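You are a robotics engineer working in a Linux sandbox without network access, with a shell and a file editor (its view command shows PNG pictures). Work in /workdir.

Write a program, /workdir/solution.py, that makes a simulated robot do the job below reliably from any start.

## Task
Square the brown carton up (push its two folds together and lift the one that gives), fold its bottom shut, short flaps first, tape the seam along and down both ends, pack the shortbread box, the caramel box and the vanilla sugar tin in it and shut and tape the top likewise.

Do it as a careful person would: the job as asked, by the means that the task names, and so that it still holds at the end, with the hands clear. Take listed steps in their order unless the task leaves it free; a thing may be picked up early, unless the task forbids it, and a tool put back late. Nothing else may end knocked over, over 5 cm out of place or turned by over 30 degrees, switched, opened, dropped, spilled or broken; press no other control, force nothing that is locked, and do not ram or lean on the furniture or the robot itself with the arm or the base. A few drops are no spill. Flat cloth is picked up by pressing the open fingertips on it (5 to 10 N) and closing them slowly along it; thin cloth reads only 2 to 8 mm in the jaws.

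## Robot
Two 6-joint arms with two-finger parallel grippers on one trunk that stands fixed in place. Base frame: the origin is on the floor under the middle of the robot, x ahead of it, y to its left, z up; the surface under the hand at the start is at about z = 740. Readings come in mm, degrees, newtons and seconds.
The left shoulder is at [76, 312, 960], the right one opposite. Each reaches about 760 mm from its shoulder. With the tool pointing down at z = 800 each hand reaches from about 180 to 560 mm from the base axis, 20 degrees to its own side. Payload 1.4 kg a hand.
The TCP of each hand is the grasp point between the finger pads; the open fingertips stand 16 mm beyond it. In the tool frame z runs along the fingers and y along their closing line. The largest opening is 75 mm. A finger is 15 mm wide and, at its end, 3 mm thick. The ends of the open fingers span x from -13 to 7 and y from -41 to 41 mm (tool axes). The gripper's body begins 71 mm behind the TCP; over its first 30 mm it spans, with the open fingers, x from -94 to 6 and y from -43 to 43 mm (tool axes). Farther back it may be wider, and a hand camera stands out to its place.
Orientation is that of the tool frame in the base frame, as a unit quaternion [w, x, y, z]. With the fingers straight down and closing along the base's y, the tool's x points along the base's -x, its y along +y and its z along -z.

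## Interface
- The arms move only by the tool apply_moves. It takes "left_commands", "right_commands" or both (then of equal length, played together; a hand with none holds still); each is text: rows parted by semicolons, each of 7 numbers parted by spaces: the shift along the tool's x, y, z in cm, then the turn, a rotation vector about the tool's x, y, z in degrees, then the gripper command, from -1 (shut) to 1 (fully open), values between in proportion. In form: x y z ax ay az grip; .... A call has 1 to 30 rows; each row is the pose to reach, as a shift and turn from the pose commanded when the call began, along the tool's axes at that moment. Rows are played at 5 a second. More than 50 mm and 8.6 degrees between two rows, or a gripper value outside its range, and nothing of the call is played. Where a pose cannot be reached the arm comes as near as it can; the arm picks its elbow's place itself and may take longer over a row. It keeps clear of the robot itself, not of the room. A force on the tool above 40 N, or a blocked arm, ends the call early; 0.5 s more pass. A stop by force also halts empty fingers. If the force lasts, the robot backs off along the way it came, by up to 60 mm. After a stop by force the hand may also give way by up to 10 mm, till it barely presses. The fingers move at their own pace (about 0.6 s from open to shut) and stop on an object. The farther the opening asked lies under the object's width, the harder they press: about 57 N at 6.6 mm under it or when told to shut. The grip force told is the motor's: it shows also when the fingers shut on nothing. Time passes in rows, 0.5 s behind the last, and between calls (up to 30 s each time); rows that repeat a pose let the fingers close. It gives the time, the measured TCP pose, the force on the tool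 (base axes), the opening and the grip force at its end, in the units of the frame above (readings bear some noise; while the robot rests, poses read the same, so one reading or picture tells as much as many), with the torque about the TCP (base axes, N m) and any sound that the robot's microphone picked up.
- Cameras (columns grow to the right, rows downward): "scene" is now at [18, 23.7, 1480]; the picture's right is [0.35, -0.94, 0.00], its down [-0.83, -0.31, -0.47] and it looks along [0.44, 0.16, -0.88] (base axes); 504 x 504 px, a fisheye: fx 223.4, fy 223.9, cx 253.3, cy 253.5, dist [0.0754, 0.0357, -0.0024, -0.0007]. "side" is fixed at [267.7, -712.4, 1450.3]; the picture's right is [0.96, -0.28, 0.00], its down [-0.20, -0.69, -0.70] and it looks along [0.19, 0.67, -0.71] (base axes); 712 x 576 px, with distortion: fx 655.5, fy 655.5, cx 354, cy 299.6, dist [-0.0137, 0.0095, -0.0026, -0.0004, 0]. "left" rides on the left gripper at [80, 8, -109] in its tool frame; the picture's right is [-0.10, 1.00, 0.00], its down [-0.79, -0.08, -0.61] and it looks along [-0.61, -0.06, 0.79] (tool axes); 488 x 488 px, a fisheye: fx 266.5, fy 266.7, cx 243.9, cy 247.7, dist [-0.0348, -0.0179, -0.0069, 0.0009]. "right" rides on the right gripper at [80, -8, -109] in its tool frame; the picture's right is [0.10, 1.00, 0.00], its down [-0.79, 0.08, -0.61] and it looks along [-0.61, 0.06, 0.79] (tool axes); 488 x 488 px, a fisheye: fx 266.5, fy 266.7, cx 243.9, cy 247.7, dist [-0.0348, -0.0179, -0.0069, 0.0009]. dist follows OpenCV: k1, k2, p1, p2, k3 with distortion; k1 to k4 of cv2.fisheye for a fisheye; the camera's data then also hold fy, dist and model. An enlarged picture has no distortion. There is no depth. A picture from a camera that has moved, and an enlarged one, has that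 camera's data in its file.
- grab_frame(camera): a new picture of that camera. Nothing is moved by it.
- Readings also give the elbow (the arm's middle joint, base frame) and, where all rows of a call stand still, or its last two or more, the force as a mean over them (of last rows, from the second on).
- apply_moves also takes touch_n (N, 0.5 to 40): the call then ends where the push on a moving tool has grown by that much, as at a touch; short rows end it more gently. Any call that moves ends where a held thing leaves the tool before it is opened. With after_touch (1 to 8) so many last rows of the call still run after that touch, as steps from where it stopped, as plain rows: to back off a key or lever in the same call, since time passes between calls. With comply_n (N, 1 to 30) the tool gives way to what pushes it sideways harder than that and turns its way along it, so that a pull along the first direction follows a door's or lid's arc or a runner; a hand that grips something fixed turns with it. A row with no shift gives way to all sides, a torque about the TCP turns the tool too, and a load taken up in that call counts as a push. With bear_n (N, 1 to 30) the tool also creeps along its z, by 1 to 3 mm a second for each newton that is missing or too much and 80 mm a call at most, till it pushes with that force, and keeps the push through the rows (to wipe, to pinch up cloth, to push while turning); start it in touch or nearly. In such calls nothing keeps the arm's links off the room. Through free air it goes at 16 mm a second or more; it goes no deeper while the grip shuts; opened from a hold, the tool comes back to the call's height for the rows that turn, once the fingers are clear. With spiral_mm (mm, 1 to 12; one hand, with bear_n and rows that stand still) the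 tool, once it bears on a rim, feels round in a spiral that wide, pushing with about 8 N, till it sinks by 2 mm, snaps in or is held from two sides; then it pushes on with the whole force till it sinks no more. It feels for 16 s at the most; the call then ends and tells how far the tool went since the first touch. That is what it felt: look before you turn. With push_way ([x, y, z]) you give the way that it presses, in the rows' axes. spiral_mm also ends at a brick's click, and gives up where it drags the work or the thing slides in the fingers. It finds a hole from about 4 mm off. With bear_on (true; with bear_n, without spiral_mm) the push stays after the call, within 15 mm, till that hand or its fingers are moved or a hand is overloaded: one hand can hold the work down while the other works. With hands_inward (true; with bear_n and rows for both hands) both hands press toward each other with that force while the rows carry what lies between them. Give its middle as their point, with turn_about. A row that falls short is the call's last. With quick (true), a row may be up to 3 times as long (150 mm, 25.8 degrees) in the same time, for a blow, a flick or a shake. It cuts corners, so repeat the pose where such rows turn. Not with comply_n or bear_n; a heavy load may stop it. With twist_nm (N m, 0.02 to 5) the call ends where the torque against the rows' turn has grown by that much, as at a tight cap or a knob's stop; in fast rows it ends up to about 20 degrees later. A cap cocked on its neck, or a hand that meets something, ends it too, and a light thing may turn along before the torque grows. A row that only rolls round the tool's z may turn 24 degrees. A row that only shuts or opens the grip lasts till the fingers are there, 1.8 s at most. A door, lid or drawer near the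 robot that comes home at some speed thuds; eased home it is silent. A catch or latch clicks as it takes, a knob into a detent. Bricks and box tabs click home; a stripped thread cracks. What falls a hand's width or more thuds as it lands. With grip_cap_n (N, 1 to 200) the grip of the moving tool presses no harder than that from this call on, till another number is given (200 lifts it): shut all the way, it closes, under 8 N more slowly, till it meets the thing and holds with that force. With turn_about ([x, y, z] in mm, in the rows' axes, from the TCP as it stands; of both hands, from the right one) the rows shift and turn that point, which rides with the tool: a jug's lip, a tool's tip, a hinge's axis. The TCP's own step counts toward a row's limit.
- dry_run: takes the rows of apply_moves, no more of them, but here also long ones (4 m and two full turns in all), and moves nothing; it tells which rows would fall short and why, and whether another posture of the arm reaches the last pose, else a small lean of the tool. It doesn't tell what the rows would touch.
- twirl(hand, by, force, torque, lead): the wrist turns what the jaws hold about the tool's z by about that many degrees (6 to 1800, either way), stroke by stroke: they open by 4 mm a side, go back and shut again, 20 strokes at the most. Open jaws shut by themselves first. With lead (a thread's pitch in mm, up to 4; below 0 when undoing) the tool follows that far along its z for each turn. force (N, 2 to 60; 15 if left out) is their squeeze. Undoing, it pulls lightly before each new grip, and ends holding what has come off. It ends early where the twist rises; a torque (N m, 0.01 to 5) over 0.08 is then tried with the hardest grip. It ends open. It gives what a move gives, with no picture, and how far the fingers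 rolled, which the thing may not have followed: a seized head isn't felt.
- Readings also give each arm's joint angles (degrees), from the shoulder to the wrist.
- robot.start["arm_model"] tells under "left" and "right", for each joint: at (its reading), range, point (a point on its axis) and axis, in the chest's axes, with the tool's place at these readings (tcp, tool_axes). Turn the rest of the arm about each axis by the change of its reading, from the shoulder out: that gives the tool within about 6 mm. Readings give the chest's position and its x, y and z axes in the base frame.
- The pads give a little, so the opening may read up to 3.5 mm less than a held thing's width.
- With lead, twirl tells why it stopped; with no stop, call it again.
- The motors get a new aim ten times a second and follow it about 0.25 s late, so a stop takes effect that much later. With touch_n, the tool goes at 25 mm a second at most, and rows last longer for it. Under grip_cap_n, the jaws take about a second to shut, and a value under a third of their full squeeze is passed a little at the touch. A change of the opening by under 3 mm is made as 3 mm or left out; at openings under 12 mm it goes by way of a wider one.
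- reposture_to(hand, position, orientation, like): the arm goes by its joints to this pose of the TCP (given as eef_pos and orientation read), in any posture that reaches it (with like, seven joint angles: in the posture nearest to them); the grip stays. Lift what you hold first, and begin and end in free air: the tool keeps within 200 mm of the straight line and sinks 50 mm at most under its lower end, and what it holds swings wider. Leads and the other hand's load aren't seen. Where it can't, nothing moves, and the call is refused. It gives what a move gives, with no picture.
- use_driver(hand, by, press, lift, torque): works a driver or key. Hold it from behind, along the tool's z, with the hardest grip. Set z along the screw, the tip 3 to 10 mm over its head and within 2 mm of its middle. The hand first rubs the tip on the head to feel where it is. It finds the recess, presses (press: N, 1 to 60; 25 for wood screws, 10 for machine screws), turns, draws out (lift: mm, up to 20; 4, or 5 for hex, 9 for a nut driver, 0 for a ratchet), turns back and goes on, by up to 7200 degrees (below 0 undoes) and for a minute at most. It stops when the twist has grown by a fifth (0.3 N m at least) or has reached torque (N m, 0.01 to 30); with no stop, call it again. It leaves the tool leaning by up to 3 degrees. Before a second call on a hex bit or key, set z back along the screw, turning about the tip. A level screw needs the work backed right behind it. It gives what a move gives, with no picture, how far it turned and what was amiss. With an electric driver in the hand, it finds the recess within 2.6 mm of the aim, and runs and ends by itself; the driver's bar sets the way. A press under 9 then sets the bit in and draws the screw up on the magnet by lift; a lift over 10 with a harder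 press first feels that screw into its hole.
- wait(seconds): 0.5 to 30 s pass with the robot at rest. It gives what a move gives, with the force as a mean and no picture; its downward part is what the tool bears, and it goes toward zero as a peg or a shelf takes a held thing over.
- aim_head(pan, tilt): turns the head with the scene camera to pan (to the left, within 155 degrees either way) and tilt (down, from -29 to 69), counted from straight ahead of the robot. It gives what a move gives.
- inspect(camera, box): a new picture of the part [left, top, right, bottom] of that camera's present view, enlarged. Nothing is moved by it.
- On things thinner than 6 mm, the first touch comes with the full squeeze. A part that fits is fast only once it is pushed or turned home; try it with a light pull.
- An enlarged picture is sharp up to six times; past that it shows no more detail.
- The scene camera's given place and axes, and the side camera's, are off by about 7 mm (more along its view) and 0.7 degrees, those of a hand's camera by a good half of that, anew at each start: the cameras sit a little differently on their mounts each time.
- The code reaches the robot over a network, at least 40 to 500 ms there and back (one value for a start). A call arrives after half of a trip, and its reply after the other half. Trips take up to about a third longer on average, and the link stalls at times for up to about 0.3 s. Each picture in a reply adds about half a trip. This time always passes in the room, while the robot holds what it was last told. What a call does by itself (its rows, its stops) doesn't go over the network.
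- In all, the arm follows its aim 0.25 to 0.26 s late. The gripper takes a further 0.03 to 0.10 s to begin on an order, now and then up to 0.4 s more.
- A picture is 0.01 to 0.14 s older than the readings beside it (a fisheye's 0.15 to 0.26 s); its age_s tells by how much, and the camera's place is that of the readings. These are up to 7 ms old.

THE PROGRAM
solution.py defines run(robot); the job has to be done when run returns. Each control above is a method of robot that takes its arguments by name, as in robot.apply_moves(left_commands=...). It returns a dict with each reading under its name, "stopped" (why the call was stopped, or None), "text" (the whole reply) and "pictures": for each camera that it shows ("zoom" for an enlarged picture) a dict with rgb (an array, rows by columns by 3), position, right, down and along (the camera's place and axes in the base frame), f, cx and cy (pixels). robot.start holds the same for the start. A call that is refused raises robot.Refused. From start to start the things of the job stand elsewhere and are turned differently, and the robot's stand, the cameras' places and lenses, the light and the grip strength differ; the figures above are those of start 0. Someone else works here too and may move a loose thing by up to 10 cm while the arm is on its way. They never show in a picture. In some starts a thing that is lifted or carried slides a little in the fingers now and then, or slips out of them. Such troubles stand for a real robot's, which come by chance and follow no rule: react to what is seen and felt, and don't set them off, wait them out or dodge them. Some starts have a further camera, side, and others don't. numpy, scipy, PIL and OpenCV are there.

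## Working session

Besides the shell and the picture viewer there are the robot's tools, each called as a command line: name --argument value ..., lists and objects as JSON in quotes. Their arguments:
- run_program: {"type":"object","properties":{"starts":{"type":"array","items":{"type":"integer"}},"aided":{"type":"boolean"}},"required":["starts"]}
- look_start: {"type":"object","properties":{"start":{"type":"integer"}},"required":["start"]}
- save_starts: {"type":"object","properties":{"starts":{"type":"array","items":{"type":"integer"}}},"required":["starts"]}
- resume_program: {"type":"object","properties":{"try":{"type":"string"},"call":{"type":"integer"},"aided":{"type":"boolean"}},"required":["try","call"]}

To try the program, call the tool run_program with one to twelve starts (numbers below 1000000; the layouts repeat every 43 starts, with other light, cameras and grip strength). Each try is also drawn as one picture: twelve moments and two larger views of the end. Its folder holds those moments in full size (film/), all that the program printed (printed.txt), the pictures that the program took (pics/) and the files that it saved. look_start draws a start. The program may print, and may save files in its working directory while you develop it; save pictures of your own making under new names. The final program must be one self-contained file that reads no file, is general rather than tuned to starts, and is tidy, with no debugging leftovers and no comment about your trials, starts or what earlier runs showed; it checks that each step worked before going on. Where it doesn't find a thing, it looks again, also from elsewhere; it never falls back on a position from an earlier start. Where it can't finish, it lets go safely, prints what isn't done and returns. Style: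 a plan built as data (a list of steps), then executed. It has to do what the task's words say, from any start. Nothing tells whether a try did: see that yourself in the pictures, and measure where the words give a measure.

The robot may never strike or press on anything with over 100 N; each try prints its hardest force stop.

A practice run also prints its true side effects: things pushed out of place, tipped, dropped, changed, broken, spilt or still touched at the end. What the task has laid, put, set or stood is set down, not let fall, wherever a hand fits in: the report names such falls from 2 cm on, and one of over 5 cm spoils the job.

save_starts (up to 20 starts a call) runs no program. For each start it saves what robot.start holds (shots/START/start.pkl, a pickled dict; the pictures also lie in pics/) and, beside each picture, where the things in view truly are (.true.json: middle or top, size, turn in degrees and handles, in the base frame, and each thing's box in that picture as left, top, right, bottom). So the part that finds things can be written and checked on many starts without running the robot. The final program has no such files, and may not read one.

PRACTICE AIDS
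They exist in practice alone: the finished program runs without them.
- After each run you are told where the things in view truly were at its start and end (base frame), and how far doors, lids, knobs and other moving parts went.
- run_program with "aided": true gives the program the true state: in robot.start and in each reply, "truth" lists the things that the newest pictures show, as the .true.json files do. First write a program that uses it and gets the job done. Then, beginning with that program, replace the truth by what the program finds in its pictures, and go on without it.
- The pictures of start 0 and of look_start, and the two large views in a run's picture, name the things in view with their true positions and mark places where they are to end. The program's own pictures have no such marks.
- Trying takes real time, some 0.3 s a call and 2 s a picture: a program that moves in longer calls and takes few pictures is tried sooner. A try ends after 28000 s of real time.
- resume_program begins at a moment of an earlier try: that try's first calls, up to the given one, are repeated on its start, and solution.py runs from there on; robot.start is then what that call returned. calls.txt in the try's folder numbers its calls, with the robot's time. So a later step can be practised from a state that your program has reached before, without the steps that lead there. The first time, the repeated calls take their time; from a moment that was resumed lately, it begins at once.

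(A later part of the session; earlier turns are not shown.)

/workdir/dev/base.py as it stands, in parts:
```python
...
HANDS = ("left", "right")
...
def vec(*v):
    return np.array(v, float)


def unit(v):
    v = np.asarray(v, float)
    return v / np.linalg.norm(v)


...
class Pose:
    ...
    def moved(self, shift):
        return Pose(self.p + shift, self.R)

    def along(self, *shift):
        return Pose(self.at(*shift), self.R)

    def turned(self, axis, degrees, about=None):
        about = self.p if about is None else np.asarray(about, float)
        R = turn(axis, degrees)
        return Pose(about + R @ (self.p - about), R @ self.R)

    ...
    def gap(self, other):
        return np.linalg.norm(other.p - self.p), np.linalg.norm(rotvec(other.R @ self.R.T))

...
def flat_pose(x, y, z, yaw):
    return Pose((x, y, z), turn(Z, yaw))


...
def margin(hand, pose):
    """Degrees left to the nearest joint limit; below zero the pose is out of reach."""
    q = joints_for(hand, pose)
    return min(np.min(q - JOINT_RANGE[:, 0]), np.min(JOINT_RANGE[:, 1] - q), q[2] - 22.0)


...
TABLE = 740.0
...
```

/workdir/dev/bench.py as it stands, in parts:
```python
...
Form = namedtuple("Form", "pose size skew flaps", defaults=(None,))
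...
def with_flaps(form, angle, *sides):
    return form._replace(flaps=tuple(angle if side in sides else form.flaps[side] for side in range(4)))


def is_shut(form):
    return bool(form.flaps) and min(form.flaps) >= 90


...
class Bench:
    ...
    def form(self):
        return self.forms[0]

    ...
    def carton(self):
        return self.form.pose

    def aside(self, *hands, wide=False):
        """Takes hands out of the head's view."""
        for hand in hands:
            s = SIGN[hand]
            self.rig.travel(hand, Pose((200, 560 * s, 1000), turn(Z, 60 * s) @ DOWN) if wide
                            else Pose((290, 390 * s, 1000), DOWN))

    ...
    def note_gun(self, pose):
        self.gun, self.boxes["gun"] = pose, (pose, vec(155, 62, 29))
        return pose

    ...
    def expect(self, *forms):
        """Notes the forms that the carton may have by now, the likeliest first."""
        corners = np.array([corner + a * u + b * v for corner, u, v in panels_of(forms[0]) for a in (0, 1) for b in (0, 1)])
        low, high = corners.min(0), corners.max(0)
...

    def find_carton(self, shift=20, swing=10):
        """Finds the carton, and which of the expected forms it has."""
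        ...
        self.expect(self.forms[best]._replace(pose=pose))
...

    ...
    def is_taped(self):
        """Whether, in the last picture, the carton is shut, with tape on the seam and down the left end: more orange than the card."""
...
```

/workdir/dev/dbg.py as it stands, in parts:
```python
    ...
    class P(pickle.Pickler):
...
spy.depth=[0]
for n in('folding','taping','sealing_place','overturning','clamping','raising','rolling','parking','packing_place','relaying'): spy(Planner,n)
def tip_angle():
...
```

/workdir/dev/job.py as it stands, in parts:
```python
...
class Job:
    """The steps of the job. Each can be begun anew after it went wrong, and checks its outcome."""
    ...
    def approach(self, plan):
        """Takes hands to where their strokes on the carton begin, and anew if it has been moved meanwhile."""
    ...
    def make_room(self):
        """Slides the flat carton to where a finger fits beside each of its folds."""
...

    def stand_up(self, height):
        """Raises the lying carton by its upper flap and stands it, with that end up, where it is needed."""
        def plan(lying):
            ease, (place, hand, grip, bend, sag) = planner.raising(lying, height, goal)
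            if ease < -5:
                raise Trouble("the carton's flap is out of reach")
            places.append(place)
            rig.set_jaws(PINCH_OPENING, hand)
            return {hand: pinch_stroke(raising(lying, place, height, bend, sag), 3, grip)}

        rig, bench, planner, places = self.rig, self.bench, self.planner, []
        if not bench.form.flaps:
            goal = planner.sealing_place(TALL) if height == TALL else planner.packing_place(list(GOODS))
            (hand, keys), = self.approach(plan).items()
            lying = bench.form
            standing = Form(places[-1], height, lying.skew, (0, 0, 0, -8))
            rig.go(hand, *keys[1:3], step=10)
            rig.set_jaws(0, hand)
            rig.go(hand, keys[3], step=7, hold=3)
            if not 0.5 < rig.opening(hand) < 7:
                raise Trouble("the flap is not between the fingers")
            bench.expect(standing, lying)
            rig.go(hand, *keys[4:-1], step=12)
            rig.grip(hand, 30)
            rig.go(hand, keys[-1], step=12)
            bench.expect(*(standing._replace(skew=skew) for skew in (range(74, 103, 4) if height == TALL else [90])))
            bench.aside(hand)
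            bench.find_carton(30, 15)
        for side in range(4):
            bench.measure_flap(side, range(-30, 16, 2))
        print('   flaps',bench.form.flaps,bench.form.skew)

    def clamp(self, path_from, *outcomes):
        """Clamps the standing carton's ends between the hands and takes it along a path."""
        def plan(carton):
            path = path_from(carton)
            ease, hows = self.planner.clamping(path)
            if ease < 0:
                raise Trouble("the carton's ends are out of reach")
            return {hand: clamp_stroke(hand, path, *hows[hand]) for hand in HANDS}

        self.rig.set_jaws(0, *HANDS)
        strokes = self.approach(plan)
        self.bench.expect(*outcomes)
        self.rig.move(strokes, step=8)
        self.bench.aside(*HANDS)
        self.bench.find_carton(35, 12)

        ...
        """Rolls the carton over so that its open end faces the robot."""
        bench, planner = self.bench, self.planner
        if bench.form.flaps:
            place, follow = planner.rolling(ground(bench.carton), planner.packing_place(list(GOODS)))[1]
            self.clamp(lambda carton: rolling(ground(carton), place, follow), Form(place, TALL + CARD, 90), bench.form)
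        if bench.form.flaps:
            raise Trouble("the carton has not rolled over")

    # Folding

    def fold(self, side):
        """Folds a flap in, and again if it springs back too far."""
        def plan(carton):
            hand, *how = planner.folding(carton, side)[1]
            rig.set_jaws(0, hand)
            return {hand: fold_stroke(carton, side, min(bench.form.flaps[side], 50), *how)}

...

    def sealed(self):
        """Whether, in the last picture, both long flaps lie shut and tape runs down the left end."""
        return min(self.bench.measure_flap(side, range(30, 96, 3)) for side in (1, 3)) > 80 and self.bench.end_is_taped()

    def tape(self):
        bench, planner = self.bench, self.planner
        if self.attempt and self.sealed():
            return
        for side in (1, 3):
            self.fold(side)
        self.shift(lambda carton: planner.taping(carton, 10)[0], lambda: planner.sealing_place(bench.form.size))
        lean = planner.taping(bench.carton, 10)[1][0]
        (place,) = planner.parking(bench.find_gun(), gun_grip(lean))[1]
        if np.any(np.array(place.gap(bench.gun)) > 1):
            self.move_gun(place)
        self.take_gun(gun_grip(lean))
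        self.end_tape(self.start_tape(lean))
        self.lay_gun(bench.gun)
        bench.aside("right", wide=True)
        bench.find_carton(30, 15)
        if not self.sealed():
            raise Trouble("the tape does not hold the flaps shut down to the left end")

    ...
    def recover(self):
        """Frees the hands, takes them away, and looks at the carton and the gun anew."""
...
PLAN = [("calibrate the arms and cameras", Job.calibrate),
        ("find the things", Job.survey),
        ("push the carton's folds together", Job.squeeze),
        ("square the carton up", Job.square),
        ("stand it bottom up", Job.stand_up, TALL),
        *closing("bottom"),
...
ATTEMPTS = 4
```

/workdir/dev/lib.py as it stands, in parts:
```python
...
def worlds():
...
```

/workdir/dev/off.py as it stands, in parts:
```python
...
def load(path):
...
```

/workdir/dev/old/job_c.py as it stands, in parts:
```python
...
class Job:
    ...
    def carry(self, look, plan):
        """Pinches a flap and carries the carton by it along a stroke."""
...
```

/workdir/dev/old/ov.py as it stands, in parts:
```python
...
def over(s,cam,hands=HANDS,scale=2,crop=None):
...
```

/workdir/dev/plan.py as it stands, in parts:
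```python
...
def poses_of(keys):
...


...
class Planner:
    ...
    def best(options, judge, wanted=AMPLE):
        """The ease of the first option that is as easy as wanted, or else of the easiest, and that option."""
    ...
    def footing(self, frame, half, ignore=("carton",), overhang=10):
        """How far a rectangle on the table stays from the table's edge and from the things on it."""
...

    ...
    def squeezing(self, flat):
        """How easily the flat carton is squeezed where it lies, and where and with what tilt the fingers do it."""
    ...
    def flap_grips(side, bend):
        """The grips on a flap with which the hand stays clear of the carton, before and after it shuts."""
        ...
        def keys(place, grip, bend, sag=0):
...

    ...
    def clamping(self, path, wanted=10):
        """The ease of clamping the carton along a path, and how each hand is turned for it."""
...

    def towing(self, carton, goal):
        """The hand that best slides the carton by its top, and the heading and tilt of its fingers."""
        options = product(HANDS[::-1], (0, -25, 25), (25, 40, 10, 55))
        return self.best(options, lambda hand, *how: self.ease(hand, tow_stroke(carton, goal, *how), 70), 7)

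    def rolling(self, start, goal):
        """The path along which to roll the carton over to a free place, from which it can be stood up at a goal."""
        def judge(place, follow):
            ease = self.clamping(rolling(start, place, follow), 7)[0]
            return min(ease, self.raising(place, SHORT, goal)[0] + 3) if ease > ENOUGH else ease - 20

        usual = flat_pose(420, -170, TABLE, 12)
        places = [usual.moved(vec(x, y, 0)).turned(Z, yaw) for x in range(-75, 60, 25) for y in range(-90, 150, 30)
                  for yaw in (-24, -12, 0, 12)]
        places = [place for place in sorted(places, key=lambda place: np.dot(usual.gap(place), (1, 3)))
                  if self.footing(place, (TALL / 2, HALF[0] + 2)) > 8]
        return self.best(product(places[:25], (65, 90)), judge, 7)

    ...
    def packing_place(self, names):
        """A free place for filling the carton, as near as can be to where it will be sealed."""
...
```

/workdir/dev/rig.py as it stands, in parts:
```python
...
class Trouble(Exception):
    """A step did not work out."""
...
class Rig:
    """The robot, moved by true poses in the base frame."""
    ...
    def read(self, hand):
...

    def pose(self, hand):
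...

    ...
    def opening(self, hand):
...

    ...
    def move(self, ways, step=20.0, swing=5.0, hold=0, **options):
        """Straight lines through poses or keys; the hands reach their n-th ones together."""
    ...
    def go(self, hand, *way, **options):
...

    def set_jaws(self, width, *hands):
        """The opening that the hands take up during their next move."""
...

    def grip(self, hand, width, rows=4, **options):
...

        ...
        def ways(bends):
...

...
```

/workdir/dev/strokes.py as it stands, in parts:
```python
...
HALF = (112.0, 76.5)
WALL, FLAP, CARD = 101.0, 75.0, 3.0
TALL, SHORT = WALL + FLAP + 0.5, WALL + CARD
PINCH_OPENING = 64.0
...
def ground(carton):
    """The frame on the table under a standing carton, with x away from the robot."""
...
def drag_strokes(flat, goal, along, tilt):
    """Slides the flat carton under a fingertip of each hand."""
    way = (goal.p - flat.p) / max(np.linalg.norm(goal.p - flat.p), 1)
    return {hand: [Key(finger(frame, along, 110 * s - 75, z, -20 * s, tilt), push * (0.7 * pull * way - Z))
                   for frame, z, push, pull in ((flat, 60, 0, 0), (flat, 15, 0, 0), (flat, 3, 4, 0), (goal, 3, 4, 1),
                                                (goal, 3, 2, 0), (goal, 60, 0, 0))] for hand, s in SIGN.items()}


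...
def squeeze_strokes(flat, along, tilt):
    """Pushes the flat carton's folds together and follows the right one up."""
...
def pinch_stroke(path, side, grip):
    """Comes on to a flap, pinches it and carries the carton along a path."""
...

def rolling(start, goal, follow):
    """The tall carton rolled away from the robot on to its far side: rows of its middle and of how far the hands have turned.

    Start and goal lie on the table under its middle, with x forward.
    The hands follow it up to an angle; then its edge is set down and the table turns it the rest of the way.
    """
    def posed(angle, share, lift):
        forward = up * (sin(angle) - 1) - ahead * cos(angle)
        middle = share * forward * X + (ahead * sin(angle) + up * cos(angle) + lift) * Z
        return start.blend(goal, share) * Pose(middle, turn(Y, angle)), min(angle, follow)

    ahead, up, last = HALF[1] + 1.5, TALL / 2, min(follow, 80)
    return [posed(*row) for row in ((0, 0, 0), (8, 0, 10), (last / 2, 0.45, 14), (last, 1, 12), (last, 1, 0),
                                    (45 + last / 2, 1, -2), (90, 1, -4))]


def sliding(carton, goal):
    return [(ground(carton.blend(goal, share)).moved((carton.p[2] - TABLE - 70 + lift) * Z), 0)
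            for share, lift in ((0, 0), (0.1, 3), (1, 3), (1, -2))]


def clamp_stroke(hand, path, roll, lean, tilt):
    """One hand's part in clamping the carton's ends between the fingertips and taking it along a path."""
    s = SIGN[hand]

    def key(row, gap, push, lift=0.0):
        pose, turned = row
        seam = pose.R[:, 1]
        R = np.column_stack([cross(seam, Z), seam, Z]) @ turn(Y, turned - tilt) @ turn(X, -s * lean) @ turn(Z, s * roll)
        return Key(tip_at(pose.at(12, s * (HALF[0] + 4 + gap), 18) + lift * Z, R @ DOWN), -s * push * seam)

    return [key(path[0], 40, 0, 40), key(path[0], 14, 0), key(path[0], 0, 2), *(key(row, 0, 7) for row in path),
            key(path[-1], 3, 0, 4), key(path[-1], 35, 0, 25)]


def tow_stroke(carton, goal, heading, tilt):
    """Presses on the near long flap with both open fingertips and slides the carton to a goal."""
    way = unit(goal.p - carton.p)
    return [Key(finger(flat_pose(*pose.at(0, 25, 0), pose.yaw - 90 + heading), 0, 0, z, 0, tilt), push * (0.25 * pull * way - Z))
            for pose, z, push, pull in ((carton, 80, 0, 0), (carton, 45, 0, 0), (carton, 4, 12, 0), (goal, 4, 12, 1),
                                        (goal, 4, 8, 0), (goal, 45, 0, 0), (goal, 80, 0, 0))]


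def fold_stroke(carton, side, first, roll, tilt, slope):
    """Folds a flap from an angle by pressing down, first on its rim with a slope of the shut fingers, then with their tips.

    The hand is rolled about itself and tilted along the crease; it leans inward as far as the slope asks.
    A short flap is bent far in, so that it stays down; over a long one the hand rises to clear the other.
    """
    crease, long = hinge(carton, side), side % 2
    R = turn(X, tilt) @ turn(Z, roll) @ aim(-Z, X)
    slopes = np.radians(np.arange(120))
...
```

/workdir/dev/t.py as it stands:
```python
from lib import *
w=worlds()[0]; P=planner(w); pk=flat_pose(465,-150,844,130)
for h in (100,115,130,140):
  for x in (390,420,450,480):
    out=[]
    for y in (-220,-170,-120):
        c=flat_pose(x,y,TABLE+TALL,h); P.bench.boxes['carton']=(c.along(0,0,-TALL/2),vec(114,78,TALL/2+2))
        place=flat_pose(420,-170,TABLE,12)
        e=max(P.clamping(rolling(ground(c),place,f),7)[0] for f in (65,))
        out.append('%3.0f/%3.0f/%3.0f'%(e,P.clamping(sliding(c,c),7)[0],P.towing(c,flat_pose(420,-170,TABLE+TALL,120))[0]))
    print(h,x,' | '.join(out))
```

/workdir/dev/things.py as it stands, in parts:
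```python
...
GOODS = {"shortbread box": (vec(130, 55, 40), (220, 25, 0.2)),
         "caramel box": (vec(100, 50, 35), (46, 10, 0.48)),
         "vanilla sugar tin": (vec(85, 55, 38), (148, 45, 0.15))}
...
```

```bash
cd /workdir/dev; sed -i 's|    return v / np.linalg.norm(v)$|    return v / max(np.linalg.norm(v), 1e-9)|' base.py; sed -i 's|way = (goal.p - flat.p) / max(np.linalg.norm(goal.p - flat.p), 1)|way = unit(goal.p - flat.p)|' strokes.py; time python3 t.py
```

```text
100 390   9/  8/ 15 |   9/ 15/ 15 |   9/ 15/ 15
100 420   9/ 15/ 15 |   9/ 15/ 15 |   9/ 12/ 15
100 450   9/ 15/ 15 |   9/ 15/ 15 |   9/ 15/ 15
100 480   9/ 15/ 15 |   9/ 10/ 15 |   9/ 15/ 15
115 390  10/  9/ 15 |   9/  9/ 15 |   9/  7/ 15
115 420   8/  9/ 15 |   9/  9/ 15 |   9/ 15/ 15
115 450   9/  9/ 15 |   9/  9/ 15 |   9/ 13/ 15
115 480   9/  9/ 15 |   9/  9/ 15 |   9/ 15/ 15
130 390 -50/-50/ 15 |   4/  9/ 15 |   8/  9/ 15
130 420 -50/-50/ 15 |   7/  6/ 15 |   9/  9/ 15
130 450 -50/-50/ 15 |   4/  2/ 15 |   9/  9/ 15
130 480 -50/-50/ 15 | -50/-50/ 15 |   9/  9/ 15
140 390 -50/-50/ 15 | -50/-50/ 15 |  -1/  2/ 15
140 420 -50/-50/ 15 | -50/-50/ 15 | -50/  0/ 15
140 450 -50/-50/ 15 | -50/-50/ 15 | -50/-50/ 15
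140 480 -50/-50/ 15 | -50/-50/ 15 | -50/-50/ 15
real	0m5.957s
user	0m6.112s
sys	0m0.028s
```

```bash
cd /workdir/dev; python3 - <<'EOF'
s=open('strokes.py').read()
a=s.index("def sliding("); b=s.index("def clamp_stroke(")
s=s[:a]+s[b:]
s=s.replace('''def rolling(start''','''def pull_stroke(carton, goal, grip):
    """Pinches the upright near flap and slides the standing carton to a goal."""
    return pinch_stroke([(carton, 0), (goal, 0), (goal, 0)], 1, grip)


def rolling(start''')
# move tow next to pull
a=s.index("def tow_stroke("); b=s.index("def fold_stroke("); tow=s[a:b]; s=s[:a]+s[b:]
s=s.replace("def rolling(start",tow+"def rolling(start")
open('strokes.py','w').write(s)

s=open('plan.py').read()
s=s.replace('''    def towing(self''','''    def pulling(self, carton, goal):
        """The hand that best slides the carton by its near flap, and its grip on that."""
        return self.best(product(HANDS[::-1], self.flap_grips(1, 0)),
                         lambda hand, grip: self.ease(hand, pull_stroke(carton, goal, grip), PINCH_OPENING), 7)

    def towing(self''')
s=s.replace('''    def rolling(self, start, goal):''','''    def rolling_place(self, carton):
        """A free place near the carton, from which the hands can roll it over."""
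        places = [flat_pose(x, y, carton.p[2], yaw) for x in range(360, 460, 20) for y in range(-220, -100, 20) for yaw in (112, 100)]
        places.sort(key=lambda place: np.dot(carton.gap(place), (1, 3)))
        return self.best(zip(places), lambda place: self.footing(place, vec(*HALF) + 2))[1][0]

    def rolling(self, start, goal):''')
open('plan.py','w').write(s)

s=open('job.py').read()
old=s[s.index("            rig.go(hand, *keys[1:3], step=10)\n            rig.set_jaws(0, hand)"):s.index("            bench.expect(*(standing._replace(skew=skew) for skew in (range(74")]
s=s.replace(old,"            self.carry(hand, keys, standing, lying)\n")
s=s.replace('''    def stand_up(self''','''    def carry(self, hand, keys, *outcomes):
        """Pinches a flap, takes the carton along by it and lets go."""
        rig = self.rig
        rig.go(hand, *keys[1:3], step=10)
        rig.set_jaws(0, hand)
        rig.go(hand, keys[3], step=7, hold=3)
        if not 0.5 < rig.opening(hand) < 7:
            raise Trouble("the flap is not between the fingers")
        self.bench.expect(*outcomes)
        rig.go(hand, *keys[4:-1], step=12)
        rig.grip(hand, 30)
        rig.go(hand, keys[-1], step=12)

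    def stand_up(self''')
a=s.index("    def clamp(self"); b=s.index("    # Folding")
s=s[:a]+'''    def slide(self, goal):
        """Slides the standing carton to a goal: by its near flap while that is upright, else by pressing on it."""
        def plan(carton):
            ease, (hand, *how) = (planner.pulling if upright else planner.towing)(carton, goal)
            if ease < -2:
                raise Trouble("the carton is out of reach")
            rig.set_jaws(PINCH_OPENING, hand)
            return {hand: (pull_stroke if upright else tow_stroke)(carton, goal, *how)}

        rig, bench, planner = self.rig, self.bench, self.planner
        upright = bench.form.flaps[1] < 25
        (hand, keys), = self.approach(plan).items()
        if upright:
            self.carry(hand, keys, bench.form._replace(pose=goal), bench.form)
        else:
            bench.expect(bench.form._replace(pose=goal), bench.form)
            rig.go(hand, *keys[1:], step=7)
        bench.aside(hand)
        bench.find_carton(30, 15)

    def shift(self, ease, better):
        """Brings the standing carton to a better place, unless a step is easy enough where it is."""
        bench = self.bench
        for attempt in range(3):
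            if ease(bench.carton) >= 7:
                return
            goal = better()
            if np.all(np.array(goal.gap(bench.carton)) < (8, 2)):
                break
            self.slide(goal)
        if ease(bench.carton) < -2:
            raise Trouble("the carton is out of reach")

    def lay_down(self):
        """Clamps the carton's ends between the hands and rolls it over, so that its open end faces the robot."""
        def plan(carton):
            path = rolling(ground(carton), place, follow)
            ease, hows = planner.clamping(path)
            if ease < 0:
                raise Trouble("the carton's ends are out of reach")
            return {hand: clamp_stroke(hand, path, *hows[hand]) for hand in HANDS}

        rig, bench, planner = self.rig, self.bench, self.planner
        if not bench.form.flaps:
            return
        self.shift(lambda carton: planner.clamping(rolling(ground(carton), ground(carton), 65)[:2])[0],
                   lambda: planner.rolling_place(bench.carton))
        place, follow = planner.rolling(ground(bench.carton), planner.packing_place(list(GOODS)))[1]
        rig.set_jaws(0, *HANDS)
        strokes = self.approach(plan)
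        bench.expect(Form(place, TALL + CARD, 90), bench.form)
        rig.move(strokes, step=8)
        bench.aside(*HANDS)
        bench.find_carton(35, 12)
        if bench.form.flaps:
            raise Trouble("the carton has not rolled over")

'''+s[b:]
a=s.index("    def sealed(self"); b=s.index("    def tape(self")
s=s[:a]+s[b:]
s=s.replace("self.sealed()","bench.is_taped()")
open('job.py','w').write(s)
s=open('dbg.py').read()
s=s.replace("'relaying'): spy","'relaying','towing','pulling','squeezing'): spy")
open('dbg.py','w').write(s)
EOF
cat > t.py <<'EOF'
from lib import *
w=worlds()[0]; P=planner(w)
print(P.flap_grips(1,0))
for H in (TALL,SHORT):
 for h in (100,130,150):
  for x in (360,450,540):
    out=[]
    for y in (-260,-150,-40):
        c=flat_pose(x,y,TABLE+H,h); P.bench.boxes['carton']=(c.along(0,0,-TALL/2),vec(114,78,TALL/2+2))
        e,how=P.pulling(c,flat_pose(450,-150,TABLE+H,130))
        out.append('%3.0f %s %s'%(e,how[0][0],how[1]))
    print(H,h,x,' | '.join(out))
for h in (100,115,125,130,135):
    out=[]
    for x,y in ((420,-170),(450,-150),(450,-180),(480,-130)):
        c=flat_pose(x,y,TABLE+TALL,h); P.bench.boxes['carton']=(c.along(0,0,-TALL/2),vec(114,78,TALL/2+2))
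        out.append('%.0f/%.0f'%(P.clamping(rolling(ground(c),ground(c),65)[:2])[0],P.clamping(rolling(ground(c),flat_pose(420,-170,TABLE,12),65),7)[0]))
    print(h,out)
EOF
time python3 t.py
```

```text
[(1, 0, -0.0), (1, 0, -0.0), (-1, 0, -0.0), (-1, 0, -0.0), (1, -10, 4.0), (1, -10, 10.0), (-1, -10, 4.0), (-1, -10, 10.0), (1, 10, -4.0), (1, 10, -10.0), (-1, 10, -4.0), (-1, 10, -10.0), (1, -20, 8.0), (1, -20, 20.0), (-1, 20, -8.0), (-1, 20, -20.0), (1, -30, 12.0), (1, -30, 30.0), (-1, 30, -12.0), (-1, 30, -30.0), (1, -40, 16.0), (1, -40, 40.0), (-1, 40, -16.0), (-1, 40, -40.0), (1, -50, 20.0), (1, -50, 50.0), (-1, 50, -20.0), (-1, 50, -50.0), (1, -60, 24.0), (-1, 60, -24.0)]
176.5 100 360  15 l (-1, 50, -20.0) |  15 l (-1, 40, -40.0) |  15 l (-1, 40, -40.0)
176.5 100 450  13 l (-1, 50, -50.0) |  15 l (-1, 40, -40.0) |  15 l (-1, 40, -40.0)
176.5 100 540 -50 r (1, 0, -0.0) |  15 l (-1, 50, -50.0) |  15 l (-1, 40, -40.0)
176.5 130 360  13 l (-1, 50, -50.0) |  15 l (-1, 40, -40.0) |  15 l (-1, 40, -40.0)
176.5 130 450   6 r (-1, 40, -16.0) |  15 l (-1, 40, -40.0) |  15 l (-1, 40, -40.0)
176.5 130 540   6 r (-1, 40, -16.0) |  15 l (-1, 50, -50.0) |  15 l (-1, 40, -40.0)
176.5 150 360   6 r (-1, 40, -16.0) |   7 l (-1, 40, -40.0) |  15 l (-1, 40, -40.0)
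176.5 150 450   6 r (-1, 40, -16.0) |  15 l (-1, 50, -50.0) |  15 l (-1, 40, -40.0)
176.5 150 540   6 r (-1, 40, -16.0) |   8 l (-1, 60, -24.0) |  15 l (-1, 40, -40.0)
104.0 100 360  12 r (1, 0, -0.0) |  12 r (1, 0, -0.0) |  12 r (1, 0, -0.0)
104.0 100 450  12 r (1, 0, -0.0) |  12 r (1, 0, -0.0) |   8 r (1, 0, -0.0)
104.0 100 540  11 r (1, 0, -0.0) |   8 r (-1, 0, -0.0) |  15 l (-1, 40, -16.0)
104.0 130 360  11 r (-1, 0, -0.0) |  12 r (1, 0, -0.0) |  12 r (1, 0, -0.0)
104.0 130 450  11 r (-1, 0, -0.0) |  12 r (1, 0, -0.0) |  12 r (1, 0, -0.0)
104.0 130 540  14 r (-1, 10, -4.0) |  11 r (1, 10, -4.0) |  15 l (-1, 40, -16.0)
104.0 150 360  11 r (-1, 0, -0.0) |  11 r (-1, 0, -0.0) |  12 r (1, 0, -0.0)
104.0 150 450  11 r (-1, 0, -0.0) |  11 r (-1, 0, -0.0) |   8 r (-1, 0, -0.0)
104.0 150 540  13 r (-1, 10, -4.0) |  10 r (-1, 10, -4.0) |  12 r (-1, 20, -8.0)
100 ['13/9', '14/9', '15/9', '12/9']
115 ['12/9', '15/9', '12/9', '15/9']
125 ['15/9', '15/9', '10/9', '11/9']
130 ['7/7', '10/9', '2/-50', '9/9']
135 ['-50/-50', '-50/-50', '-50/-50', '-50/-50']
real	0m6.173s
user	0m6.286s
sys	0m0.044s
```

```bash
cd /workdir/runs; for d in 092_start0 092_start2; do echo $d; ls -la --time-style=full-iso $d | awk '{print $7,$9}' | cut -c1-8,19- | tr '\n' ' '; echo; tail -1 $d/calls.txt; done; ls -d */ | cut -d_ -f1 | uniq -c | awk '$1>1'; ls -la --time-style=full-iso 091*/printed.txt 093*/printed.txt | awk '{print $7,$9}'
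```

```text
092_start0
  21:15:20 . 23:23:30 .. 00:00:00 calls.txt 20:43:18 ck_1.txt 20:43:56 ck_2.txt 20:45:37 ck_3.txt 20:46:52 ck_4.txt 20:47:46 ck_5.txt 20:49:01 ck_6.txt 20:50:19 ck_7.txt 20:52:04 ck_8.txt 20:53:02 ck_9.txt 21:15:20 film 00:00:00 film.png 21:14:18 pics 21:14:18 printed.txt 20:39:26 solution.py 
400 1156.8 s inspect
092_start2
  20:58:30 . 23:23:30 .. 00:00:00 calls.txt 20:43:24 ck_1.txt 20:44:04 ck_2.txt 20:58:30 film 00:00:00 film.png 20:57:38 pics 20:57:38 printed.txt 20:39:27 solution.py 
264 706.7 s inspect
      3 053
     12 054
      2 056
      2 065
      2 092
20:31:23.002005192 091_start0/printed.txt
21:25:21.831885425 093_start2/printed.txt
```

```bash
cd /workdir/runs; for d in 054_* 053_*; do echo $d $(stat -c '%y' $d/solution.py | cut -c12-19) $(stat -c '%y' $d/printed.txt | cut -c12-19) $(tail -1 $d/calls.txt); done; cat 092_start0/printed.txt | grep "^== " | cut -c1-90
```

```text
054_start0 14:59:40 14:59:41 82 128.5 s aim_head
054_start1 15:01:14 15:01:14 82 153.0 s aim_head
054_start13 15:02:21 15:02:22 82 146.6 s aim_head
054_start14 15:01:05 15:01:06 82 136.5 s aim_head
054_start16 14:59:38 14:59:39 82 132.0 s aim_head
054_start19 14:59:43 15:00:30 9 12.8 s inspect
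054_start2 15:01:19 15:01:20 82 134.8 s aim_head
054_start4 15:02:30 15:05:48 78 115.5 s aim_head
054_start5 15:02:27 15:02:28 82 135.7 s aim_head
054_start6 14:59:40 14:59:41 82 155.5 s aim_head
054_start7 15:02:30 15:02:30 82 131.4 s aim_head
054_start9 15:01:15 15:01:16 82 129.4 s aim_head
053_start10 14:44:35 14:50:04 154 249.3 s apply_moves
053_start14 14:44:34 14:50:04 154 263.9 s apply_moves
053_start3 14:44:35 14:49:54 154 251.8 s apply_moves
== 0 calibrate the arms and cameras [0] call 0 t 0 cpu 0
== 1 find the things [0] call 71 t 142 cpu 44
== 2 push the carton's folds together [0] call 84 t 153 cpu 52
== 3 square the carton up [0] call 106 t 215 cpu 60
== 4 stand it bottom up [0] call 117 t 265 cpu 69
== 5 fold the bottom's left short flap [0] call 127 t 297 cpu 75
== 6 fold the bottom's right short flap [0] call 136 t 343 cpu 79
== 7 fold the bottom's near long flap [0] call 145 t 392 cpu 84
== 8 fold the bottom's far long flap [0] call 164 t 463 cpu 100
== 9 tape the bottom along and down both ends [0] call 175 t 501 cpu 108
== 9 tape the bottom along and down both ends [1] call 241 t 684 cpu 139
== 9 tape the bottom along and down both ends [2] call 294 t 842 cpu 164
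== 9 tape the bottom along and down both ends [3] call 347 t 998 cpu 187
```

```bash
cd /workdir/dev; cat things.py; cat lint.py; cat off.py | head -30; cat mkworld.py
```

```text
# ---------------------------------------------------------------- the things

BOARD_TOP = TABLE + 9.0
GOODS = {"shortbread box": (vec(130, 55, 40), (220, 25, 0.2)),
         "caramel box": (vec(100, 50, 35), (46, 10, 0.48)),
         "vanilla sugar tin": (vec(85, 55, 38), (148, 45, 0.15))}
PACKING = {"shortbread box": (3, 35), "caramel box": (3, -37), "vanilla sugar tin": (12, None)}
GOODS_WEIGHT, GOODS_SQUEEZE = 1.2, 28
RED = (342, 28, 0.36)
GOODS_BOARD, GUN_BOARD = vec(165, 300, 9), vec(350, 190, 9)
LEAFLET_WIDTH, LEAFLET_HEIGHT = 424.0, 305.0
FLAT_CARTON = Shape(wire=np.vstack(
    [line((x, a, 10), (x, b, 10)) for x in (-126, 126) for a, b in ((-260, -40), (-36, 111))]
    + [line((-126, y, 5), (126, y, 5)) for y in (-260, 111)]
    + [line((x, y, 10), (x + 75, y, 10), 4) for x in (-126, 51) for y in (-40, -36)]))
GUN_LEVEL = 29.0
GUN_HUB, GUN_ROLLER, GUN_HANDLE = vec(38.5, 6, 24), vec(143, -52, 0), block((63, 9, 16), (-85, -20, 0))
GUN_ROLL = np.vstack([ring(GUN_HUB, 37.5), ring(GUN_HUB, 54)])
GUN = Shape(GUN_HANDLE, np.vstack([GUN_ROLL, ring(GUN_ROLLER + 27 * Z, 11, 2), Shape(GUN_HANDLE).wire[::2]]))


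def coloured(rgb, colour):
    """Which pixels have a colour, given as its hue, the hue's tolerance and the least saturation."""
    hue, saturation, value = cv2.split(cv2.cvtColor(rgb.astype(np.float32) / 255, cv2.COLOR_RGB2HSV))
    return (np.abs(wrap(hue - colour[0])) < colour[1]) & (saturation > colour[2]) & (value > 0.12)


def share(view, points, colour):
    """The share of some points, as far as they can be seen, that have a colour."""
    seen = view.shows(points) & (view.sample(points, view.clear) > 0)
    return (coloured(view.sample(points), colour) & seen).sum() / max(seen.sum(), 0.3 * seen.size)


def top_share(view, pose, half, colour):
    return share(view, pose.at(level_grid((-half[0], half[0]), (-half[1], half[1]), half[2], 3)), colour)


def spot(view, colour, z):
    """The middle, taken at a height, of the patch of a colour that stands out most."""
    points = level_grid((200, 750), (-780, 520), z, 3.0)
    mask = (coloured(view.sample(points), colour) & view.shows(points)).astype(np.float32)
    patches = cv2.GaussianBlur(mask, (0, 0), 3)
    peak = (cv2.GaussianBlur(mask, (0, 0), 6) - 1.5 * cv2.GaussianBlur(mask, (0, 0), 25)).argmax()
    labels = ndimage.label(patches >= min(0.35, patches.flat[peak]))[0]
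    return points[labels == labels.flat[peak]].mean(0)


def table_edge(view):
    """How near to the robot the table's top is seen to reach."""
    points = level_grid((160, 350), (-500, 300), TABLE, 2.0)
    shade = ndimage.gaussian_filter(np.log(view.sample(points)[..., 0] + 10.0), (1, 6))
    rise = np.percentile(shade[6:] - shade[:-6], 30, axis=1)
    return points[np.nonzero(rise > min(0.12, 0.6 * rise.max()))[0].max(), 0, 0] + 2.0


def find_leaflet(edges):
    def sheet(lean):
        return Shape([(vec(0, -LEAFLET_WIDTH / 2, 0), LEAFLET_WIDTH * Y, turn(Y, lean) @ Z * LEAFLET_HEIGHT)])

    return max((fit(edges, sheet(lean), flat_pose(650, -150, TABLE + 2, 0), 200, 25, 12) + (lean,)
                for lean in range(24, 42, 3)), key=lambda result: result[0])


def true_grip(edges, tool, grip):
    """The grip that the hand has on the gun, which may have slid along its handle and turned between the pads."""
    def gun(slide, dip, swing):
        return tool * grip.inv() * Pose(slide * X).turned(Y, dip, grip.p).turned(Z, swing, grip.p)

    best = np.zeros(3)
    for step, reach in ((3.0, 6), (1.0, 3), (0.4, 2)):
        rows = best + step * vec(1, 0.8, 0.6) * list(product(range(-reach, reach + 1), repeat=3))
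        poses = [gun(*row) for row in rows]
        scores = edges.at(np.array([pose.at(GUN_ROLL[:, :3]) for pose in poses]),
                          np.array([GUN_ROLL[:, 3:] @ pose.R.T for pose in poses]), 0.6 * step)
        best = rows[scores.argmax()]
    return scores.max(), gun(*best).inv() * tool
import sys,runpy,ast,builtins
src=open('/workdir/solution.py').read(); G=runpy.run_path('/workdir/solution.py'); tree=ast.parse(src)
bound=set(G)|set(dir(builtins))|{'RESUME'}
for f in tree.body:
    if isinstance(f,(ast.FunctionDef,ast.ClassDef)):
      for g in ([f] if isinstance(f,ast.FunctionDef) else [m for m in f.body if isinstance(m,ast.FunctionDef)]):
        loc={n.id for n in ast.walk(g) if isinstance(n,ast.Name) and not isinstance(n.ctx,ast.Load)}|{n.arg for n in ast.walk(g) if isinstance(n,ast.arg)}|{n.name for n in ast.walk(g) if isinstance(n,(ast.FunctionDef,ast.ClassDef,ast.ExceptHandler))}|{(a.asname or a.name) for n in ast.walk(g) if isinstance(n,(ast.Import,ast.ImportFrom)) for a in n.names}
        for n in ast.walk(g):
            if isinstance(n,ast.Name) and n.id not in loc|bound: print('UNDEFINED',g.name,n.id,n.lineno)
attrs={n.attr for n in ast.walk(tree) if isinstance(n,ast.Attribute) and not isinstance(n.ctx,ast.Load)}|{n.name for n in ast.walk(tree) if isinstance(n,ast.FunctionDef)}
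for n in ast.walk(tree):
    if isinstance(n,ast.Attribute) and n.attr not in attrs and ((isinstance(n.value,ast.Name) and n.value.id in('rig','bench','job','b','planner')) or (isinstance(n.value,ast.Attribute) and n.value.attr in('rig','bench','planner'))) and n.attr not in('__dict__','getvalue'): print('NO ATTR',n.attr,n.lineno)
print('built')
import json,glob,os,sys
from base import *
from PIL import Image, ImageDraw
np.set_printoptions(precision=1,suppress=True,linewidth=200)
def rundir(n): return glob.glob('/workdir/runs/%03d_*'%n)[0]
def load(path):
    d=json.load(open(path[:-4]+'.json')); d['rgb']=np.array(Image.open(path).convert('RGB')); return View(d)
def pic(n,k,cam='*'): return load(glob.glob(rundir(n)+'/pics/%03d_%s.png'%(k,cam))[0])
def rect(v,frame,xs,ys,scale=2,grid=20):
    """rectify on frame's xy plane; image right=+x, down=+y"""
    gx,gy=np.meshgrid(np.arange(xs[0],xs[1],1/scale),np.arange(ys[0],ys[1],1/scale))
    im=Image.fromarray(v.sample(frame.at(np.stack([gx,gy,0*gx],-1))))
    d=ImageDraw.Draw(im,'RGBA')
    if grid:
        for x in range(int(math.ceil(xs[0]/grid))*grid,int(xs[1]),grid):
            d.line([((x-xs[0])*scale,0),((x-xs[0])*scale,im.height)],fill=(0,255,255,160 if x==0 else 60)); d.text(((x-xs[0])*scale+2,0),str(x),fill=(255,255,0))
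        for y in range(int(math.ceil(ys[0]/grid))*grid,int(ys[1]),grid):
            d.line([(0,(y-ys[0])*scale),(im.width,(y-ys[0])*scale)],fill=(0,255,255,160 if y==0 else 60)); d.text((0,(y-ys[0])*scale+1),str(y),fill=(255,255,0))
    return im
def sheet(ims,cols=3,out='/tmp/a.png'):
    ims=[Image.fromarray(i) if isinstance(i,np.ndarray) else i for i in ims]
    w=max(i.width for i in ims); h=max(i.height for i in ims)
    W=Image.new('RGB',(w*min(cols,len(ims)),h*((len(ims)+cols-1)//cols)))
    for k,i in enumerate(ims): W.paste(i,(w*(k%cols),h*(k//cols)))
    W.save(out)
import pickle
STARTS=[0,1,2,4,5,6,7,9,13,14,16]
def data(s): return pickle.load(open('/workdir/runs/054_start%d/cal.pkl'%s,'rb'))
from lib import *
from multiprocessing import Pool
def one(s):
    D=calibrated(s); v=D['scene']; T=D['truth']; sc,L,lean=find_leaflet(Edges(v))
    B={}
    B['leaflet']=(L*Pose(R=turn(Y,lean))*Pose((20,0,LEAFLET_HEIGHT/2)),vec(22,LEAFLET_WIDTH/2,LEAFLET_HEIGHT/2))
    for n in GOODS: B[n]=(flat_pose(*T[n]['centre'],T[n]['yaw']),GOODS[n][0]/2)
    c=T['caramel box']; B['goods board']=(flat_pose(*c['centre'][:2],744.5,c['yaw']),GOODS_BOARD/2)
    c=T['tape board']; B['gun board']=(flat_pose(*c['centre'][:2],744.5,c['yaw']+90),GUN_BOARD/2)
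    return s,dict(edge=table_edge(v),boxes={k:(p.p,p.R,h) for k,(p,h) in B.items()},gun=(gunT(D).p,gunT(D).R),flat=(cartonT(D).p,cartonT(D).R))
if __name__=='__main__': pickle.dump(dict(Pool(2).map(one,STARTS)),open('cache/worlds.pkl','wb'))
```

```bash
cd /workdir/dev; cat > final.py <<'EOF'


def carry_out(job, what, step, *arguments):
    """Does a step, and begins it anew after trouble. Tells whether it has worked out."""
    for job.attempt in range(ATTEMPTS):
        try:
            if job.attempt:
                job.recover()
            step(job, *arguments)
            return True
        except Exception as trouble:
            print("Trying to %s: %s" % (what, trouble))
    return False


def run(robot):
    job = Job(robot)
    for number, step in enumerate(PLAN):
        if not carry_out(job, *step):
            for ending in ENDING:
                carry_out(job, *ending)
            print("Not done:", "; ".join(what for what, *_ in PLAN[number:]))
            return
    print("The carton is packed and taped.")
EOF
cat > fake.py <<'EOF'
"""Offline walk through the plan with a perfect robot: finds planning and Python errors."""
from lib import *
import traceback,random
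TRUTH={}; LOG=[]
def fm(v,n=0): return '('+' '.join('%.*f'%(n,x) for x in v)+')'
def show(*a,**k): pass
state=show
def roller(job): return ''
realprint=print
def print(*a,**k): pass
class Robot:
    class Refused(Exception): pass
    start=pickle.load(open('/workdir/shots/0/start.pkl','rb'))
def simulate(n,w,seed=0,fail=0.0,noise=1.0):
    rnd=np.random.default_rng(seed); job=Job(Robot()); rig,bench=job.rig,job.bench
    true={h:rig.pose(h) for h in HANDS}; rig.pose=lambda h:true[h]; T=[0.0]; ctx={}
    def call(name,**a):
        if name=='wait': T[0]+=a['seconds']
        return {'stopped':None,'text':''}
    rig.call=call
    def play(rows,**o):
        for h,ps in rows.items():
            last=rig.sent[h]
            for p in ps:
                g=last.gap(p); assert g[0]<50 and g[1]<8.6,('row too long',h,g); last=p
                if margin(h,p)<-3 and h not in ctx.get('warned',()): ctx['warned']=(h,); realprint('     reach',h,'%.0f'%margin(h,p),[f.name for f in traceback.extract_stack()][3:-2])
            rig.sent[h]=true[h]=ps[-1]
        T[0]+=len(ps)/5+0.8; rig.heard+=['rip','snap']; ctx.pop('warned',0)
        if rnd.random()<fail: return 'injected'
    rig.play=play
    move=Rig.move
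    def mv(ways,**o):
        try: return move(rig,ways,**o)
        finally:
            for h,way in ways.items(): true[h]=poses_of(way)[-1] if isinstance(way[-1],Key) or not ctx.get('sq') else true[h]
    rig.move=mv
    def opening(h):
        if rig.jaw[h]>-0.99: return 37.5*(rig.jaw[h]+1)
        names=[f.name for f in traceback.extract_stack(limit=8)]
        if job.held[h]: return 20 if job.held[h][0]=='gun' else 2*bench.boxes[job.held[h][0]][1][1]
        return 2 if 'carry' in names else 20 if 'take_gun' in names else 0
    rig.opening=opening
    def find(name,cands,shift,swing,hand=None):
        p=cands[0][2]
        if ctx.get(name) is not p and name=='carton' and bench.form.flaps and 'approach' not in [f.name for f in traceback.extract_stack(limit=5)]:
            p=p.moved(noise*vec(*rnd.normal(size=2)*7,0)).turned(Z,noise*rnd.normal()*2)
        ctx[name]=p; return p,0
    bench.find=find
    bench.measure_flap=lambda side,angles: (bench.expect(with_flaps(bench.form,-2 if angles[0]==-30 else bench.form.flaps[side],side)),bench.form.flaps[side])[1]
    bench.find_goods=lambda name: bench.boxes[name][0]
    bench.refind_goods=lambda name,hand: bench.boxes[name][0]
    bench.in_carton=lambda name: not job.held['right'] and np.all(bench.boxes[name][0].p==0)
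    bench.is_taped=lambda: is_shut(bench.form)
    job.measure_grip=lambda: job.held['right'][1]
    job.plant=lambda *a: None
    rig.look=lambda *a: None
    bench.boxes.update(w['boxes']); bench.edge=w['edge']; bench.note_gun(w['gun']); bench.expect(Form(w['flat'],TALL+FLAP,2)); bench.aside(*HANDS,wide=True)
    sq=Job.squeeze
    out=[]; slides=[0]; sl=job.slide
    def slide(g): slides[0]+=1; sl(g)
    job.slide=slide
    for number,(what,step,*a) in list(enumerate(PLAN))[2:]:
        t0=time.process_time(); s0=slides[0]
        for job.attempt in range(ATTEMPTS):
            try:
                if job.attempt: job.recover()
                if step is Job.squeeze:
                    job.make_room(); job.approach(lambda f:squeeze_strokes(f,*job.planner.squeezing(f)[1])); bench.expect(bench.form._replace(skew=42)); bench.aside(*HANDS)
                else: step(job,*a)
                break
            except Trouble as t:
                if 'injected' not in str(t) and 'stopped on' not in str(t): realprint('  ',n,number,what,'TROUBLE',t,[f.name for f in traceback.extract_tb(t.__traceback__)][1:])
            except Exception: realprint('  ',n,number,what,'ERROR',traceback.format_exc()[-600:])
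        else: realprint('  ',n,'GAVE UP at',number,what); break
        out.append('%d:%.0f%s'%(number,time.process_time()-t0,'s'*(slides[0]-s0)))
    realprint(n,'motion %.0f s; cpu'%T[0],' '.join(out),flush=True)
if __name__=='__main__':
    from multiprocessing import Pool
    W=worlds(); fail=float(sys.argv[1]); seed=int(sys.argv[2]); ns=[int(a) for a in sys.argv[3:]] or list(W)
    def one(n): simulate(n,W[n],seed+n,fail)
    Pool(2).map(one,ns,1)
EOF
sed -i 's/^def print(\*a,\*\*k): pass$/import lib; lib.print=lambda *a,**k:None; lib.fm=fm; lib.show=lib.state=show; lib.roller=roller; lib.TRUTH={}/' fake.py
export OMP_NUM_THREADS=1; time python3 fake.py 0 0
```

```text
0 motion 1013 s; cpu 2:7 3:6 4:4 5:3 6:3 7:3 8:3 9:21 10:13s 11:6 12:10 13:9 14:10 15:3 16:3 17:3 18:3 19:17 20:6 21:0
1 motion 1010 s; cpu 2:7 3:7 4:4 5:3 6:3 7:3 8:3 9:21 10:21s 11:6 12:9 13:9 14:10 15:3 16:3 17:3 18:3 19:16 20:6 21:0
4 motion 982 s; cpu 2:6 3:6 4:4 5:3 6:3 7:3 8:3 9:20 10:43 11:10 12:10 13:10 14:10 15:3 16:3 17:3 18:3 19:17 20:0 21:0
2 motion 1032 s; cpu 2:13 3:6 4:4 5:3 6:3 7:3 8:3 9:21 10:62s 11:17 12:10 13:10 14:5 15:3 16:3 17:4 18:4 19:33s 20:7 21:0
5 motion 1013 s; cpu 2:8 3:7 4:5 5:4 6:4 7:4 8:4 9:26 10:21s 11:7 12:12 13:12 14:12 15:4 16:4 17:4 18:4 19:27s 20:7 21:0
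6 motion 1021 s; cpu 2:9 3:8 4:5 5:4 6:4 7:4 8:4 9:29s 10:30s 11:16 12:12 13:12 14:11 15:4 16:4 17:4 18:4 19:20 20:7 21:0
Still running in the background as job /tmp/bash_jobs.1000/74552a166c4c (pid 14434).
```

```bash
sleep 120; cat /tmp/bash_jobs.1000/74552a166c4c/stdout | tail -n +7
```

```text
7 motion 1000 s; cpu 2:8 3:7 4:5 5:4 6:4 7:4 8:4 9:25 10:15s 11:7 12:11 13:11 14:11 15:3 16:4 17:4 18:4 19:19 20:7 21:0
```

```bash
sleep 100; cat /tmp/bash_jobs.1000/74552a166c4c/stdout | tail -n +8; which py-spy; ps aux | grep fake.py | head
```

```text
9 motion 1027 s; cpu 2:16 3:7 4:11 5:5 6:4 7:4 8:4 9:34s 10:43s 11:9 12:11 13:11 14:11 15:3 16:4 17:4 18:4 19:20 20:6 21:0
agent    14592  0.0  0.0   4320  2680 ?        S    23:53   0:00 grep fake.pywhich: no py-spy in (/usr/local/sbin:/usr/local/bin:/usr/sbin:/usr/bin:/sbin:/bin)
```

```bash
kill -- -$(cat /tmp/bash_jobs.1000/74552a166c4c/pid); cd /workdir/dev; export OMP_NUM_THREADS=1; cat > t.py <<'EOF'
import cProfile,pstats,fake
from fake import *
w=worlds()[0]
import lib
del lib.PLAN[11:]; 
cProfile.run('simulate(0,w)','/tmp/prof')
pstats.Stats('/tmp/prof').sort_stats('cumtime').print_stats(45)
EOF
timeout 300 python3 t.py | cut -c1-150 | grep -v "^$" | head -52
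```

```text
0 motion 462 s; cpu 2:7 3:6 4:5 5:3 6:3 7:3 8:3 9:20 10:14s
Sat Dec 26 23:55:12 2026    /tmp/prof
         12655766 function calls (12655064 primitive calls) in 68.121 seconds
   Ordered by: cumulative time
   List reduced from 478 to 45 due to restriction <45>
   ncalls  tottime  percall  cumtime  percall filename:lineno(function)
        1    0.000    0.000   68.130   68.130 {built-in method builtins.exec}
        1    0.000    0.000   68.130   68.130 <string>:1(<module>)
        1    0.000    0.000   68.130   68.130 /workdir/dev/fake.py:14(simulate)
       36    0.022    0.001   60.096    1.669 rig.py:194(travel)
       36    0.060    0.002   58.707    1.631 rig.py:164(route)
      756    0.109    0.000   58.525    0.077 rig.py:168(room)
     2395    8.368    0.003   56.161    0.023 /workdir/dev/base.py:243(clearance)
   319686   36.821    0.000   36.821    0.000 {method 'reduce' of 'numpy.ufunc' objects}
       13    0.001    0.000   26.946    2.073 bench.py:60(aside)
       10    0.001    0.000   24.554    2.455 job.py:20(approach)
    39522    2.808    0.000   24.215    0.001 /workdir/dev/base.py:233(box_distance)
        1    0.000    0.000   20.276   20.276 job.py:379(tape)
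        1    0.000    0.000   13.907   13.907 job.py:215(lay_down)
        6    0.000    0.000   13.310    2.218 job.py:241(fold)
    45717    0.019    0.000   11.458    0.000 {method 'max' of 'numpy.ndarray' objects}
        1    0.000    0.000    6.475    6.475 job.py:330(start_tape)
        1    0.000    0.000    6.368    6.368 job.py:118(square)
   118/29    0.006    0.000    5.929    0.204 plan.py:56(best)
        2    0.000    0.000    5.238    2.619 job.py:298(lay_gun)
        1    0.000    0.000    4.576    4.576 job.py:158(stand_up)
        1    0.000    0.000    4.268    4.268 job.py:309(move_gun)
        1    0.000    0.000    3.860    3.860 job.py:358(end_tape)
        2    0.003    0.001    3.671    1.835 plan.py:136(sealing_place)
    40426    3.614    0.000    3.621    0.000 /workdir/dev/base.py:80(local)
     4625    0.025    0.000    3.524    0.001 plan.py:31(ease)
        6    0.000    0.000    3.462    0.577 job.py:202(shift)
        6    0.000    0.000    3.304    0.551 plan.py:144(<lambda>)
        6    0.001    0.000    3.304    0.551 plan.py:130(sealing)
        1    0.000    0.000    3.290    3.290 plan.py:314(packing_place)
        2    0.000    0.000    3.087    1.544 job.py:275(take_gun)
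        2    0.000    0.000    3.081    1.540 job.py:30(hover)
        1    0.000    0.000    2.930    2.930 /workdir/dev/fake.py:60(slide)
        1    0.000    0.000    2.930    2.930 job.py:182(slide)
     2660    0.762    0.000    2.902    0.001 /workdir/dev/base.py:209(arm_balls)
      792    0.007    0.000    2.675    0.003 rig.py:159(arm)
   232442    0.301    0.000    2.434    0.000 /workdir/dev/base.py:39(turn)
       32    0.000    0.000    2.123    0.066 plan.py:72(folding)
     2694    0.010    0.000    2.096    0.001 plan.py:74(judge)
    22428    0.444    0.000    2.059    0.000 /workdir/dev/base.py:150(arm_chain)
     5817    0.006    0.000    2.014    0.000 rig.py:21(aim_of)
     4582    0.026    0.000    2.002    0.000 /workdir/dev/base.py:178(pressing)
        2    0.004    0.002    1.819    0.910 plan.py:200(raising)
        9    0.000    0.000    1.807    0.201 plan.py:84(taping)
```

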